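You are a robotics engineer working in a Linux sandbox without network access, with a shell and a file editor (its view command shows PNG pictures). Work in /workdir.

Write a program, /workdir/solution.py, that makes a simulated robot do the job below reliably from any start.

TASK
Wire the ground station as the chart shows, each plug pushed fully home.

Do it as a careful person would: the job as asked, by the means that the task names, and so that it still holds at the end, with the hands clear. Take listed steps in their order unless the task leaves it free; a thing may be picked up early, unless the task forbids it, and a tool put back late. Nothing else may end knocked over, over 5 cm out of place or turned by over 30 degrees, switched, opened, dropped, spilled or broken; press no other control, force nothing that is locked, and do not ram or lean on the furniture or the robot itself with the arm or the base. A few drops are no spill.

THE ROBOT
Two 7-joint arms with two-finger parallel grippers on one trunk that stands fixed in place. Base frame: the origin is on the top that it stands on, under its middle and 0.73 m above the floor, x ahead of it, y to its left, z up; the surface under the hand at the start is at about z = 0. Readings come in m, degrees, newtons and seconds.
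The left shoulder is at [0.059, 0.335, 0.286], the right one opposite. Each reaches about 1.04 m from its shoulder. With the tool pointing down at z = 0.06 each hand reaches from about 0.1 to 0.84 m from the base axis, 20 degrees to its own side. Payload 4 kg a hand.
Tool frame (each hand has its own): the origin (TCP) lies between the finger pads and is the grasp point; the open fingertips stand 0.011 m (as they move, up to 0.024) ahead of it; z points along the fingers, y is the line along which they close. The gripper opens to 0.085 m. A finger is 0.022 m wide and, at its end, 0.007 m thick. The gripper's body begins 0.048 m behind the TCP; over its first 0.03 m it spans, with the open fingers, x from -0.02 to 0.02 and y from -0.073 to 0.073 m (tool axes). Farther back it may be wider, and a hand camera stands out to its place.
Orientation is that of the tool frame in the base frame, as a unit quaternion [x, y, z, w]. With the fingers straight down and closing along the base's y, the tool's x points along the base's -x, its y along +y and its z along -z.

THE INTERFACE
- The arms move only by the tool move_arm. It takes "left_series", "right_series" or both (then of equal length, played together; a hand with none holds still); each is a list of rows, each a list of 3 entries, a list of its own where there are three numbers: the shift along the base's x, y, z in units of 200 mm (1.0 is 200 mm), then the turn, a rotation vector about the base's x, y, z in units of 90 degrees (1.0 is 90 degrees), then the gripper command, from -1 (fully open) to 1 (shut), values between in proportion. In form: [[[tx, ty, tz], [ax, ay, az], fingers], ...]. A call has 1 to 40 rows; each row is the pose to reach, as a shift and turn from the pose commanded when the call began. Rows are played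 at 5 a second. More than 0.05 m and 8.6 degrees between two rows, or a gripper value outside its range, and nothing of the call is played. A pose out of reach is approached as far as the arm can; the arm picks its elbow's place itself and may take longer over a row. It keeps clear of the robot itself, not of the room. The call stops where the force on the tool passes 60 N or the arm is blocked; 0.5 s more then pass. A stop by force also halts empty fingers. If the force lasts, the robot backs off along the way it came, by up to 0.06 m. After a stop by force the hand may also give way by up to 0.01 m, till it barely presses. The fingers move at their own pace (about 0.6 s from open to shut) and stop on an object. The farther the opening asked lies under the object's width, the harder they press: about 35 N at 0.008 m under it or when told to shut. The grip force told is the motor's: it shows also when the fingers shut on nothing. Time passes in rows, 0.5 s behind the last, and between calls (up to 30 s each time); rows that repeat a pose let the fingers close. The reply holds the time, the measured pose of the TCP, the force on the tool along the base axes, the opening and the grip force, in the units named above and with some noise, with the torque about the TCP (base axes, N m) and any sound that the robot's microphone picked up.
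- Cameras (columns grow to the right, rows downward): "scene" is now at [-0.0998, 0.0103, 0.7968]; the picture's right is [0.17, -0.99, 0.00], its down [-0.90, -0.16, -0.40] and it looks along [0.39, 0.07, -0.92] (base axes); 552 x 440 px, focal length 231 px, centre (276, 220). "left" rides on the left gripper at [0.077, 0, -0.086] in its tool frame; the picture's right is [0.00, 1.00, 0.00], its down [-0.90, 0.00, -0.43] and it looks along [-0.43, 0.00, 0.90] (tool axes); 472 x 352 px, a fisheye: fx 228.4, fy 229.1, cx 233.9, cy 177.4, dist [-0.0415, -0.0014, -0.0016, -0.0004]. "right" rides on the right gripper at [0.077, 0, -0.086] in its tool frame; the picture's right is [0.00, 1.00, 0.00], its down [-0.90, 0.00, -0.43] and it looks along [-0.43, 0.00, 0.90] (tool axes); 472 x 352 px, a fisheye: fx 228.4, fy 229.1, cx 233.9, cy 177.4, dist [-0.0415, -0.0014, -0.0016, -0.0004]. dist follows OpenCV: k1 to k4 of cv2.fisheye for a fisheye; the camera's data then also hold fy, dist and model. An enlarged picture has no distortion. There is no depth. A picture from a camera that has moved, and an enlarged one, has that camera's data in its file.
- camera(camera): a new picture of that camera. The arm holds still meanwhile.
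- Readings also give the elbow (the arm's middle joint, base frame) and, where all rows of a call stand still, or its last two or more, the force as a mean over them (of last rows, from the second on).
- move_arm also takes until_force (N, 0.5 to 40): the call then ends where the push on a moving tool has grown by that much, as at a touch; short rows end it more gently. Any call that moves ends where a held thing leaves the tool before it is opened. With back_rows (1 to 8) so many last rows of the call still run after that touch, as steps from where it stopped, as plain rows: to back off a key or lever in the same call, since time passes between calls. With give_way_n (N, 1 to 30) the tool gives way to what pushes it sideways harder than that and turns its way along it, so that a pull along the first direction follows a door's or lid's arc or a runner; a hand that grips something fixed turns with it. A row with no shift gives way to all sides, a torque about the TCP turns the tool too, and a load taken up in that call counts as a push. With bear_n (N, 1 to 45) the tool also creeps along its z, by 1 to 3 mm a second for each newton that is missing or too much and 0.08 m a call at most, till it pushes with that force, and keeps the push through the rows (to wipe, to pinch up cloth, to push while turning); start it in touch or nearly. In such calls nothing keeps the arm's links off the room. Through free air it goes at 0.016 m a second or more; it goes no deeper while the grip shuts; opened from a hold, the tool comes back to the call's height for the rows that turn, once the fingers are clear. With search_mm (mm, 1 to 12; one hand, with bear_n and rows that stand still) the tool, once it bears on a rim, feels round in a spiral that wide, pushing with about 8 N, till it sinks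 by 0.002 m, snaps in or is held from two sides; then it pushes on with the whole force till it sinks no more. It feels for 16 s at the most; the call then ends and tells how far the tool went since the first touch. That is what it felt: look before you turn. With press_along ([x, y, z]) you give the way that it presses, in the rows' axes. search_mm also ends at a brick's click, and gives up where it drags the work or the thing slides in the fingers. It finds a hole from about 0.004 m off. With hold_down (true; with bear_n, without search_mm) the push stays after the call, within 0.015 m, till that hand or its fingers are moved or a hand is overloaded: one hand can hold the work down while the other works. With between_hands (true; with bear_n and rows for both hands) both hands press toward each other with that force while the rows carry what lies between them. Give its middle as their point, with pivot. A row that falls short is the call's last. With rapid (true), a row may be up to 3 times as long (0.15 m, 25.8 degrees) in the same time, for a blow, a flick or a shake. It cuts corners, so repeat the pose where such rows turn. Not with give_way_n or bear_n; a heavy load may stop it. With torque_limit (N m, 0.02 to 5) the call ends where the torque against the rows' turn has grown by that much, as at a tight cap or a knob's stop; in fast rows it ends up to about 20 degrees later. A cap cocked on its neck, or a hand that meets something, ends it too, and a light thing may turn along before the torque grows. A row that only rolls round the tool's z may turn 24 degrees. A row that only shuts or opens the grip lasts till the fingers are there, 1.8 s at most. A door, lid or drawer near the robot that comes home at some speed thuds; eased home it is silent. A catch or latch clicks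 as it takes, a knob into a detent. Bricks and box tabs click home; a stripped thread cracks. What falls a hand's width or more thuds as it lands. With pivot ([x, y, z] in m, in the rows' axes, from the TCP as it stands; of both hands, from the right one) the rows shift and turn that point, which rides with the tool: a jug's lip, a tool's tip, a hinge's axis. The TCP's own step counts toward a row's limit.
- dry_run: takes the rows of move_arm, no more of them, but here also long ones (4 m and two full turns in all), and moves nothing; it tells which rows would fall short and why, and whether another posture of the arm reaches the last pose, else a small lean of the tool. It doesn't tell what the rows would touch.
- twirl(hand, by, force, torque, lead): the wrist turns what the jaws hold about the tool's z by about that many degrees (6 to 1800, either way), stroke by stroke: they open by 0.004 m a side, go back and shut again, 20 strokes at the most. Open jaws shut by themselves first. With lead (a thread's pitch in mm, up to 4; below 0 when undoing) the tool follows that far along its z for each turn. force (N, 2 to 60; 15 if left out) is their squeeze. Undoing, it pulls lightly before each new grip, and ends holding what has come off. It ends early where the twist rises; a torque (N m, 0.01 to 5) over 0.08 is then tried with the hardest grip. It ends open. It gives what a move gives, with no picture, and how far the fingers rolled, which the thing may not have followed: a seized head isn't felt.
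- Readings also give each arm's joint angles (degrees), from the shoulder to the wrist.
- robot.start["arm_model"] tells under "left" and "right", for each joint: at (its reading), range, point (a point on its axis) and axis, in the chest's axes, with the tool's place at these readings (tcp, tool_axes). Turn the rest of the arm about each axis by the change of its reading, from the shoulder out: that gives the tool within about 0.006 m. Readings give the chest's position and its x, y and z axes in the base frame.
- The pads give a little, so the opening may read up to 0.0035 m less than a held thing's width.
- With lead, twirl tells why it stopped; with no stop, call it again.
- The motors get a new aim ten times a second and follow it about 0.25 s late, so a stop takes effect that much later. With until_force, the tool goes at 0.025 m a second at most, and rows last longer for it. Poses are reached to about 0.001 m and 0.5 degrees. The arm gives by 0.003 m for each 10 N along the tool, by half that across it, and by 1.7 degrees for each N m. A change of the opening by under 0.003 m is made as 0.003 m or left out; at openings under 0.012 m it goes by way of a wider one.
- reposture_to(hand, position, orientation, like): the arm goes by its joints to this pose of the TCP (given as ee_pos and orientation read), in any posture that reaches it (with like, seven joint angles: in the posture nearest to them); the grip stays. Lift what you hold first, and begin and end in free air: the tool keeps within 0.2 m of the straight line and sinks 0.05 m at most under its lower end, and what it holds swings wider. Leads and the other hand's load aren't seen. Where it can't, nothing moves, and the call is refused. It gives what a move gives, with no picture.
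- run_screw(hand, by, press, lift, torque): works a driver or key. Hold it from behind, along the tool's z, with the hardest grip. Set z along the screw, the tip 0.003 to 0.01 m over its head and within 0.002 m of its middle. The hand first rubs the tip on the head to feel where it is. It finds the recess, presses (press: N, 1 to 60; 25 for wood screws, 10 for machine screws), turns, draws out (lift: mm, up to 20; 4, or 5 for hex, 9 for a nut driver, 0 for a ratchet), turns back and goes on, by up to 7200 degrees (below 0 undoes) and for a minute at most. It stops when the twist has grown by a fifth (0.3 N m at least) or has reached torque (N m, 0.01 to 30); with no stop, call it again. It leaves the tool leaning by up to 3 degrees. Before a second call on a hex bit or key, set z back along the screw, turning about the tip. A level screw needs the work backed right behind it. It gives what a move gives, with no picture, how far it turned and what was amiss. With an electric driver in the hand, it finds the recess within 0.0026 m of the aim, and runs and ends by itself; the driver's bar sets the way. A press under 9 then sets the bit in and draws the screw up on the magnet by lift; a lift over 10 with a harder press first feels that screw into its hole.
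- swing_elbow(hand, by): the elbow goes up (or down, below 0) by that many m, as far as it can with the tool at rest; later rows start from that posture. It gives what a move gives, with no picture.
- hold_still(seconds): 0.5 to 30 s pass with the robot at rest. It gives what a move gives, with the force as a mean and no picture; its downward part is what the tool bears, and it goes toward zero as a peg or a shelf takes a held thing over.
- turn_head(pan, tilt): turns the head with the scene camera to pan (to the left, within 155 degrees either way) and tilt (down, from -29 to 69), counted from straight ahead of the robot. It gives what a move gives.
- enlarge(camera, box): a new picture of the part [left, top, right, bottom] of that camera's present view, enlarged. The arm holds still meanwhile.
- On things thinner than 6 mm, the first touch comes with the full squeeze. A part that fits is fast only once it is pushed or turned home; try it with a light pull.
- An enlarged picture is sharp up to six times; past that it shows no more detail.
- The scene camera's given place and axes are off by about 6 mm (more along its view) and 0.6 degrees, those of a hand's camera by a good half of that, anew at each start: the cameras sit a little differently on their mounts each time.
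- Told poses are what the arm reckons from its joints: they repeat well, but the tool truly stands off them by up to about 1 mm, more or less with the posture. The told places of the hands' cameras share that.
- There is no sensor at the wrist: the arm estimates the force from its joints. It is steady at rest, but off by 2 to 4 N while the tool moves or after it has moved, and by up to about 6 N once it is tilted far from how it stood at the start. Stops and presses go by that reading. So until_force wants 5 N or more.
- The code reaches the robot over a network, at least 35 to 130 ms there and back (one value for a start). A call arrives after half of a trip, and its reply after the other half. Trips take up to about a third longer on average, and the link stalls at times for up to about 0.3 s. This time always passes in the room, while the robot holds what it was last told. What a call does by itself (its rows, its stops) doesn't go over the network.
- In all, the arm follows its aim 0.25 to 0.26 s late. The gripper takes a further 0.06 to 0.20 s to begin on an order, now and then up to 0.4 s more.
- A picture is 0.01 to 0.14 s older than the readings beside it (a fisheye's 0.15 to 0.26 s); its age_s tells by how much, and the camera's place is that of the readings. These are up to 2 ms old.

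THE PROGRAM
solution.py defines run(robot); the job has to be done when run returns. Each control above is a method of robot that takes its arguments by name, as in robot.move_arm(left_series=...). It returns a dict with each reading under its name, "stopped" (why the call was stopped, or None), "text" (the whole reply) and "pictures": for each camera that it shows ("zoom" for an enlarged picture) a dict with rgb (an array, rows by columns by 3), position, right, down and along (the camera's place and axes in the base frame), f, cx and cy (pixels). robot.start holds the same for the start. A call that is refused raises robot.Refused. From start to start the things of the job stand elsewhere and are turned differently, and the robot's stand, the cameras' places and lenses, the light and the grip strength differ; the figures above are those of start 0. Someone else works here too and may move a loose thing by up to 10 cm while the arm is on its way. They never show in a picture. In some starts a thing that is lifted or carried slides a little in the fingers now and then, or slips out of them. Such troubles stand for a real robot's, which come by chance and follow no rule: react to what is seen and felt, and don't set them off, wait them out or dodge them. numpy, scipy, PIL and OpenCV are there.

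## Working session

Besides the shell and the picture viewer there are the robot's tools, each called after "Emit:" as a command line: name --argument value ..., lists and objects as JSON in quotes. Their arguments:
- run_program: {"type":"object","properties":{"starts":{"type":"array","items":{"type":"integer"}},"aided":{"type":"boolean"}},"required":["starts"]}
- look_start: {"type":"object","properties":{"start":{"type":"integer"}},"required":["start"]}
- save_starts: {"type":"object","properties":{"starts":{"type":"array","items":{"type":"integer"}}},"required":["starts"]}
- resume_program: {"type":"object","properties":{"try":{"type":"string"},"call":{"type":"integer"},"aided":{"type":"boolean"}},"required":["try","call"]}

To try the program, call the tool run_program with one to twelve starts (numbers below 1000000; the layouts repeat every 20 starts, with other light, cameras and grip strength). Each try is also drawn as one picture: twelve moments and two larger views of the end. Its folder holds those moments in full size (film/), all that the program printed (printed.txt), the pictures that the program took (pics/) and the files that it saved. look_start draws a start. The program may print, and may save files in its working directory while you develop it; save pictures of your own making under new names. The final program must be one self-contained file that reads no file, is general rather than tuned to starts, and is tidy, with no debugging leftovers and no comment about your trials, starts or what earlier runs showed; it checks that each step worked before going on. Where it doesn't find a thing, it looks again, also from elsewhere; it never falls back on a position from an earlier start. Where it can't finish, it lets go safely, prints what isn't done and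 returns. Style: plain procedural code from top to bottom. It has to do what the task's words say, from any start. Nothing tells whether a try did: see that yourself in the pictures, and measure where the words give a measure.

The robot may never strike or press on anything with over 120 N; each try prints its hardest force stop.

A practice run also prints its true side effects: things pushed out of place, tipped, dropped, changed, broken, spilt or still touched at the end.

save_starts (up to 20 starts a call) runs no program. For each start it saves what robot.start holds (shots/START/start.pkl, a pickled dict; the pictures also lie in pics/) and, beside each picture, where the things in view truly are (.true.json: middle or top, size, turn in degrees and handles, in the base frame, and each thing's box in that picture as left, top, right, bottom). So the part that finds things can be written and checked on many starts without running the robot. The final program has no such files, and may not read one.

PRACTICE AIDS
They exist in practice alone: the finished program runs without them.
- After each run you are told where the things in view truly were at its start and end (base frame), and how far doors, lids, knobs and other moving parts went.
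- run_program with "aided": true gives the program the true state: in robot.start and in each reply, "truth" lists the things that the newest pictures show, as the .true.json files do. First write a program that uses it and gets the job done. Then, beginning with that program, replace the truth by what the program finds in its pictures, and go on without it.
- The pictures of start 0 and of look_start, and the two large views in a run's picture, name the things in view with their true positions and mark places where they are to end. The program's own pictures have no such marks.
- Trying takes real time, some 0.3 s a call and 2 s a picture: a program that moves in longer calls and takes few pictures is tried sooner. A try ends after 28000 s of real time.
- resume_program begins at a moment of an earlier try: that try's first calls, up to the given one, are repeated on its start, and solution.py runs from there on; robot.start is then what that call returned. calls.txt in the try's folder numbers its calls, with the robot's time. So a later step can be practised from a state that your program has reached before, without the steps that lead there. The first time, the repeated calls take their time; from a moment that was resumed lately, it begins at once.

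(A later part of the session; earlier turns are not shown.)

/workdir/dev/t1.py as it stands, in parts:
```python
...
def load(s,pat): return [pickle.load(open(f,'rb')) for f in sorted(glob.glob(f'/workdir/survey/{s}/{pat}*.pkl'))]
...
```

```bash
cd /workdir && sed -n '1436,1613p' solution.py; sed -n '544,563p' solution.py; cat runs/033_start318/pics/200_zoom.json 2>/dev/null | head -40; sed -n '120,175p' runs/033_start318/calls.txt | tr '\n' ';'
```

```text
# ---------------------------------------------------------------- taking, shifting and plugging in

def sight_grasp(bot, step):
    """Corrects the step's grasp by the hand camera. Tells whether the lead still lies there."""
    grasp, plug = step['grasp'], step['plug']
    if grasp['part'] != 'cord':
        seen = sight_plug(bot, grasp['hand'], plug)
        if seen is None:
            return False
        turn = wrap(seen['heading'] - plug['heading'])
        grasp.update(point=plug_grasp(seen, along=grasp['along'])['point'], heading=grasp['heading'] + turn)
        plug.update(centre=seen['centre'], heading=seen['heading'])
        return abs(turn) < np.pi / 2
    view = close_view(bot, grasp['hand'], grasp['point'], grasp['heading'], 0.045)
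    middles = grasp['point'] + np.outer(np.arange(-0.005, 0.0051, 0.0005), left_of(grasp['heading']))
    points = middles[:, None] + np.outer(np.linspace(-0.008, 0.008, 9), heading_vector(grasp['heading']))
    tint = ndimage.gaussian_filter1d(view_values(view, view['maps'][plug['colour']], points).mean(1), 2)
    grasp['point'] = middles[tint.argmax()]
    return tint.max() > 0.5


def sight_hold(bot, hand, colour, hold):
    """How the plug now sits in the fingers, by where its cord, boot and body end in the picture, or None."""
    now, step = present_pose(bot, hand), 0.0002
    turn, pivot = turn_of(now), held_point(hold, -GRASP_BACK)
    picture = hand_picture(bot, hand, now[:3] + turn.apply(pivot), 0.032)
    eye = turn.inv().apply(picture['position'] - now[:3])
    x, y = np.meshgrid(np.arange(-0.05, 0.04, step), np.linspace(-0.001, 0.001, 5))
    rgb = resample([picture], now[:3] + np.stack([x, y, 0 * x + pivot[2]], -1) @ turn.as_matrix().T)[0]
    changes = -ndimage.gaussian_filter1d(colour_maps(rgb)[colour].mean(0), 2.5, order=1)
    grid = np.meshgrid(np.arange(-0.008, 0.008, 0.0001), np.radians(np.arange(-30, 30.1, 0.5)))
    slide, pitch = np.reshape(grid, (2, -1))
    holds = {'centre': pivot + np.outer(slide, [1, 0, 0]), 'pitch': pitch}
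    scores = 0
    for along, above, change in PLUG_EDGES:
        rays = held_point(holds, along + GRASP_BACK, above) - eye
        scores = scores + change * np.interp(eye[0] + rays[:, 0] * (pivot[2] - eye[2]) / rays[:, 2], x[0], changes)
    best = scores.argmax()
    if scores[best] < 0.2:
        return None
    seen = {'centre': holds['centre'][best], 'pitch': pitch[best] - np.clip(pitch[best], *PITCH_DOUBT)}
    return dict(seen, centre=held_point(seen, GRASP_BACK), slide=slide[best])


def holds_anything(bot, hand):
    return bot['readings'][hand + '_gripper_width'] > 0.001


def holds_body(bot, hand):
    return 0.0095 < bot['readings'][hand + '_gripper_width'] < 0.0145


def let_go(bot, hand, opening=NARROW_OPENING):
    """Opens the fingers and draws them off what they held."""
    set_fingers(bot, hand, opening)
    return arrive(bot, hand, [raised(present_pose(bot, hand), HOVER)], 0.02, 0.004)


def shut_on(bot, hand, grasp):
    """Shuts the fingers and tells whether they hold that part alone. A plug's body is first felt with a light grip."""
    if grasp['part'] != 'body':
        return set_fingers(bot, hand, 0.0) < 0.0062
    for opening, widest in ((0.0135, 0.0144), (0.01, 0.013)):
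        if set_fingers(bot, hand, opening) * np.cos(np.linalg.norm(grasp['lean'])) > widest:
            return False
    set_fingers(bot, hand, 0.0)
    return holds_body(bot, hand)


def take_hold(bot, step):
    """Comes over the grasp, looks again, goes down and shuts. Tells whether the fingers hold what they should."""
    grasp, hand = step['grasp'], step['grasp']['hand']
    aim_fingers(bot, hand, grasp['opening'])
    way = way_over(present_pose(bot, hand), raised(grasp_pose(grasp), HOVER))
    if not (arrive(bot, hand, way) and sight_grasp(bot, step)):
        return False
    pose = grasp_pose(grasp)
    if not arrive(bot, hand, [raised(pose, 0.016)], 0.02, 0.0018):
        return False
    move(bot, hand, [pose], 0.004, until_force=8)
    if present_pose(bot, hand)[2] < pose[2] + 0.003 and shut_on(bot, hand, grasp):
        return True
    let_go(bot, hand, grasp['opening'])
    return False


def put_down(bot, step, way, target):
    """Carries what is held along the way toward the target as far as its cord allows, lowers it and lets go."""
    hand, start = step['grasp']['hand'], present_pose(bot, step['grasp']['hand'])
    if not arrive(bot, hand, way + [raised(target, 0.018)], 0.02, 0.004, until_force=12):
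        target = at_height(present_pose(bot, hand), target[2])
    if holds_anything(bot, hand):
        move(bot, hand, [raised(target, 0.002)], 0.004, until_force=8)
    let_go(bot, hand, step['grasp']['opening'] + 0.004)
    plug = step['plug']
    plug.update(centre=plug['centre'] + target[:3] - start[:3], heading=plug['heading'] + target[3] - start[3])


def shift_plug(bot, step):
    put_down(bot, step, [raised(present_pose(bot, step['grasp']['hand']), 0.018)], step['target'])


def lay_aside(bot, step, hold):
    """Lays the held plug on a free place near the hand, to be taken anew."""
    hand, plug = step['grasp']['hand'], step['plug']
    now = present_pose(bot, hand)
    plug.update(centre=now[:3] + turn_of(now).apply(hold['centre']), heading=now[3])
    nearby = {'shift': (BODY_SIDE - plug['centre'][2]) * UP - 0.05 * heading_vector(bot['station']['yaw']), 'turn': 0.0}
    best = next(iter(resting_places(bot, step['lead'], plug, [hand])), nearby)
    target = make_pose(now[:3] + best['shift'], now[3] + best['turn'], now[4:])
    put_down(bot, step, way_over(now, target, CARRY_HEIGHT)[:2], target)


def snapped(replies):
    return any('snap' in str(reply.get('heard')) for reply in replies)


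def push_home(bot, hand, socket, hold, search):
    """Pushes the held plug in, with search after feeling for the hole. Tells whether it went all the way.

    Where a plug snaps in, the hand learns how far to the side it has aimed.
    """
    ahead, seat = heading_vector(bot['stations'][hand]['yaw']), socket_pose(bot, hand, socket, 0.0, hold)
    replies = []
    for force in (7, 25, 36) if search else (20, 30, 40):
        beyond = shifted(present_pose(bot, hand) if replies else seat, 0.055 * ahead)
        replies.append(move(bot, hand, [beyond], 0.003, until_force=force))
        if force < 10:
            replies.append(play(bot, hand, still_rows(bot, hand), bear_n=20, search_mm=5, press_along=ahead.tolist()))
        gap = (seat - present_pose(bot, hand))[:3] @ ahead
        if snapped(replies) or gap < 0.0005 or (gap > 0.008 and force > 10):
            break
    if snapped(replies):
        aside = to_station(bot['stations'][hand], present_pose(bot, hand)[:3])[1] - SOCKET_V[socket]
        correct_sideways(bot, hand, 0.5 * np.clip(aside, -0.002, 0.002))
    return snapped(replies) or gap < 0.002


def bring_in(bot, step, hold):
    """Carries the held plug to the step's socket and pushes it in, unless it has come to sit askew in the fingers."""
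    hand, socket, colour = step['grasp']['hand'], step['socket'], step['plug']['colour']
    way = way_over(present_pose(bot, hand), socket_pose(bot, hand, socket, LOOK_GAP, hold), CARRY_HEIGHT)
    if not arrive(bot, hand, way, 0.03, 0.004, until_force=18):
        return False
    leeway = 1 + 0.5 * bot['missed'].count((hand, socket))
    for search in (False, True):
        seen = sight_hold(bot, hand, colour, hold) if holds_body(bot, hand) else None
        if seen is None or abs(seen['pitch']) > 0.14 * leeway or abs(seen['slide']) > 0.0035 * leeway:
            return False
        if not arrive(bot, hand, [socket_pose(bot, hand, socket, PIN_LENGTHS[colour] + 0.005, seen)], 0.01):
            return False
        if push_home(bot, hand, socket, seen, search):
            return True
        arrive(bot, hand, [socket_pose(bot, hand, socket, LOOK_GAP, seen)], 0.005, 0.004)
    return False


def plug_in(bot, step):
    """Puts the held plug into the step's socket or, failing that, on the table. Tells whether it is home."""
    hand, socket, plug = step['grasp']['hand'], step['socket'], step['plug']
    hold = hold_of(present_pose(bot, hand), plug)
    if plug['socket'] == socket:
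        push_home(bot, hand, socket, hold, False)
    if plug['socket'] == socket or bring_in(bot, step, hold):
        plug.update(seated_plug(bot['station'], socket))
        let_go(bot, hand)
        check_seat(bot, hand, socket)
    elif holds_anything(bot, hand):
        lay_aside(bot, step, hold)
    else:
        let_go(bot, hand)
    if socket not in bot['home']:
        bot['missed'].append((hand, socket))
    return socket in bot['home']


        return False
    return 'fall short' not in reply['text']


def still_rows(bot, hand):
    return [[[0, 0, 0], [0, 0, 0], bot['fingers'][hand]]] * 3


def aim_fingers(bot, hand, opening):
    """Sets the opening that the next move will carry out."""
    bot['fingers'][hand] = 1 - 2 * opening / FULL_OPENING


def set_fingers(bot, hand, opening):
    """Opens or shuts the fingers on the spot and gives the opening that they reach."""
    aim_fingers(bot, hand, opening)
    play(bot, hand, still_rows(bot, hand))
    return bot['readings'][hand + '_gripper_width']


{"position": [0.3432, 0.0966, 0.2044], "right": [0.7061, 0.7081, -0.0045], "down": [0.6404, -0.636, 0.4305], "along": [0.302, -0.3068, -0.9026], "f": 911.1, "cx": 244.3, "cy": 213.4, "age_s": 0.22}120 155.7 s move_arm;121 166.3 s move_arm;122 166.4 s enlarge;123 167.8 s move_arm;124 170.2 s move_arm;125 171.6 s move_arm;126 173.0 s move_arm;127 173.1 s enlarge;128 177.5 s move_arm;129 179.7 s swing_elbow;130 179.9 s enlarge;131 180.0 s enlarge;132 180.0 s enlarge;133 180.1 s enlarge;134 180.2 s enlarge;135 180.3 s enlarge;136 184.0 s dry_run;137 187.6 s move_arm;138 187.7 s enlarge;139 189.3 s move_arm;140 191.0 s move_arm;141 192.4 s move_arm;142 193.6 s move_arm;143 194.8 s move_arm;144 209.0 s move_arm;145 209.0 s enlarge;146 210.2 s move_arm;147 213.2 s move_arm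;148 214.6 s move_arm;149 216.0 s move_arm;150 216.0 s enlarge;151 220.4 s move_arm;152 221.9 s swing_elbow;153 221.9 s enlarge;154 222.0 s enlarge;155 222.1 s enlarge;156 222.2 s enlarge;157 222.3 s enlarge;158 222.4 s enlarge;159 226.2 s dry_run;160 232.3 s move_arm;161 232.4 s enlarge;162 234.0 s move_arm;163 235.6 s move_arm;164 237.0 s move_arm;165 238.2 s move_arm;166 239.3 s move_arm;167 247.6 s move_arm;168 247.7 s enlarge;169 248.9 s move_arm;170 251.7 s move_arm;171 253.1 s move_arm;172 254.4 s move_arm;173 254.5 s enlarge;174 259.0 s move_arm;175 261.4 s swing_elbow;
```

```bash
cd /workdir && python - <<'E'
import glob, json, numpy as np, collections
for d in sorted(glob.glob('runs/03[23]_start3*')):
    seq=[]
    for f in sorted(glob.glob(d+'/pics/*_zoom.json')):
        j=json.load(open(f)); z=j['position'][2]
        seq.append(('S' if z>0.6 else 'h' if z<0.16 else 'g', z, f))
    s=''.join(c for c,_,_ in seq)
    import re
    s=re.sub('S+','|',s)
    print(d[-3:], s.count('h'), s)
E
```

```text
300 16 |gghghghgghghgh|ghg|ghg|ghg|ghg|ghg|ghg|ghg|ghg|ghg|ghg|gggggggggg
301 16 |gghghghgghghgh|ghg|g|ghg|ghg|g|ghg|g|ghg|ghg|ghg|ghg|g|ghg|g|ghg|gggggggggg
302 18 |gghghghgghghgh|h|g|g|g|ghhg|ghg|g|ghg|ghg|ghg|ghg|ghg|ghg|ghg|ghg|gggggggggg
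303 17 |gghghgghgghghgh|ghg|hhg|ghg|g|ghg|ghg|ghg|ghg|g|ghg|ghg|ghg|gggggggggg
304 16 |gghghghgghghgh|ghg|ghg|g|ghg|g|ghg|ghg|gg|ghg|ghg|ghg|ghg|ghg|gggggggggg
305 17 |gghghghgghghgh|g|h|g|ghg|g|ghg|ghg|ghg|ghg|g|ghg|ghg|ghg|ghg|ghg|gggggggggg
306 16 |gghghgghgghghgh|ghg|g|ghg|ghg|ghg|ghg|g|ghg|ghg|ghg|ghg|ghg|gggggggggg
307 17 |gghghghgghghgh|h|ghg|g|g|ghg|ghg|gghg|ghg|ghg|ghg|g|ghg|ghg|ghg|gggggggggg
308 18 |gghghghgghghgh|h|ghg|ghg|ghg|ghg|ghg|ghg|ghg|g|g|ghg|ghg|gh|g|g|g|g|ghg|gggggggggg
309 18 |gghghgghgghghgh|h|h|g|g|g|ghg|ghg|ghg|g|ghg|ghg|ghg|ghg|ghg|ghg|ghg|gggggggggg
310 16 |gghghghgghghgh|g|g|ghg|g|ghg|ghg|g|ghg|ghg|ghg|ghg|ghg|ghg|ghg|gggggggggg
311 16 |gghghghgghghgh|g|ghg|ghg|ghg|ghg|ghg|ghg|ghg|g|g|ghg|ghg|ghg|gggggggggg
312 16 |gghghghgghghgh|g|ghg|ghg|ghg|ghg|ghg|ghg|ghg|ghg|ghg|g|ghg|gggggggggg
313 18 |gghghghgghghgh|h|g|ghg|g|h|ghg|ghg|ghg|ghg|ghg|ghg|g|ghg|ghg|ghg|gggggggggg
314 17 |gghghghgghghgh|g|h|g|g|ghg|ghg|ghg|ghg|ghg|ghg|ghg|ghg|ghg|ghg|gggggggggg
315 16 |gghghghgghghgh|g|ghg|ghg|g|ghg|g|g|ghg|ghg|ghg|ghg|ghg|ghg|ghg|gggggggggg
316 17 |gghghghgghghgh|h|g|g|ghg|g|g|g|ghg|ghg|ghg|ghg|g|g|g|ghg|ghg|ghg|ghg|g|ghg|gggggggggg
317 17 |gghghghgghghgh|ghg|h|ghg|ghg|g|g|ghg|ghg|ghg|ghg|g|ghg|ghg|ghg|gggggggggg
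318 17 |gghghghgghghgh|ghg|h|ghg|ghg|ghg|ghg|g|g|g|g|g|g|ghg|ghg|g|g|g|ghg|ghg|ghg|gggggggggg
319 17 |gghghghgghghgh|h|g|g|g|ghg|g|ghg|ghg|ghg|ghg|ghg|ghg|ghg|ghg|ghg|gggggggggg
```

```bash
cd /workdir && python - <<'E'
import glob, json, re
from PIL import Image, ImageDraw
def groups(d):
    out=[[]]
    for f in sorted(glob.glob(d+'/pics/*_zoom.json')):
        z=json.load(open(f))['position'][2]
        if z>0.6:
            if out[-1]: out.append([])
        else: out[-1].append(('h' if z<0.16 else 'g', f.replace('.json','.png')))
    return out
fs=[]
g=groups('runs/032_start308')
for i,x in enumerate(g):
    if ''.join(c for c,_ in x)=='gh':
        for y in g[i:i+6]: fs+= [f for _,f in y]
g=groups('runs/032_start302')
for x in g:
    if ''.join(c for c,_ in x)=='ghhg': fs+=[f for _,f in x]
W=300
im=Image.new('RGB',(W*5,W*3))
for i,f in enumerate(fs[:15]):
    a=Image.open(f).convert('RGB'); a.thumbnail((W,W))
    ImageDraw.Draw(a).text((3,3),f[14:17]+' '+f.split('/')[-1],fill=(255,255,0))
    im.paste(a,((i%5)*W,(i//5)*W))
im.save('tmp/odd.png')
E
```

```text
(no output)
```

View /workdir/tmp/odd.png

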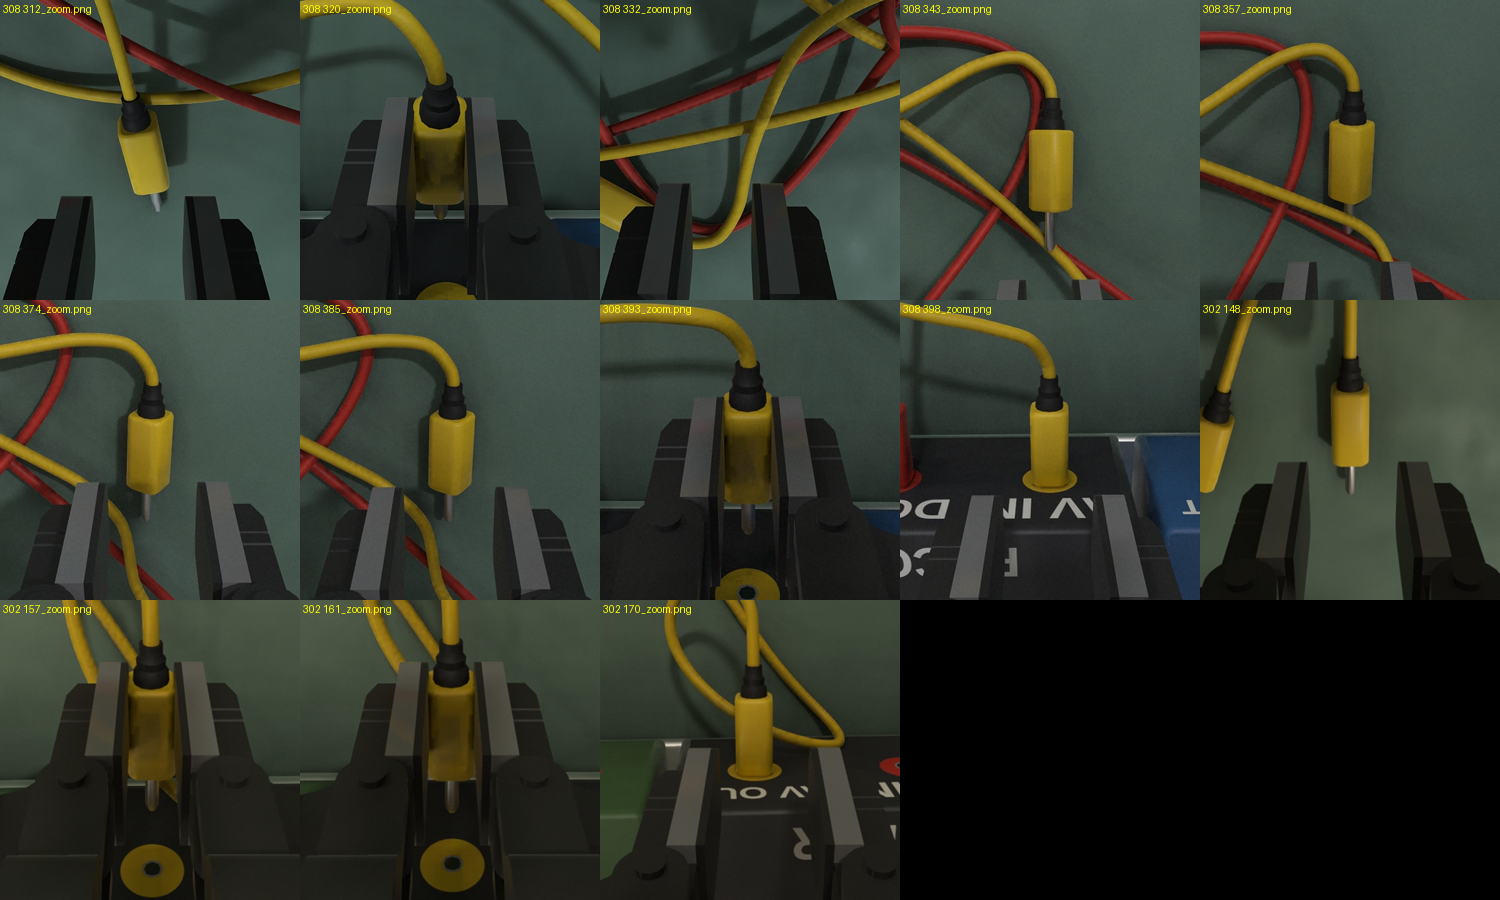

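```bash
cd /workdir && cmp solution.py runs/033_start319/solution.py && cmp solution.py runs/032_start300/solution.py && echo "solution.py is the version that was tried"; grep -nE "truth|open\(|\.save\(|imwrite|pickle" solution.py
```

```text
solution.py is the version that was tried
```

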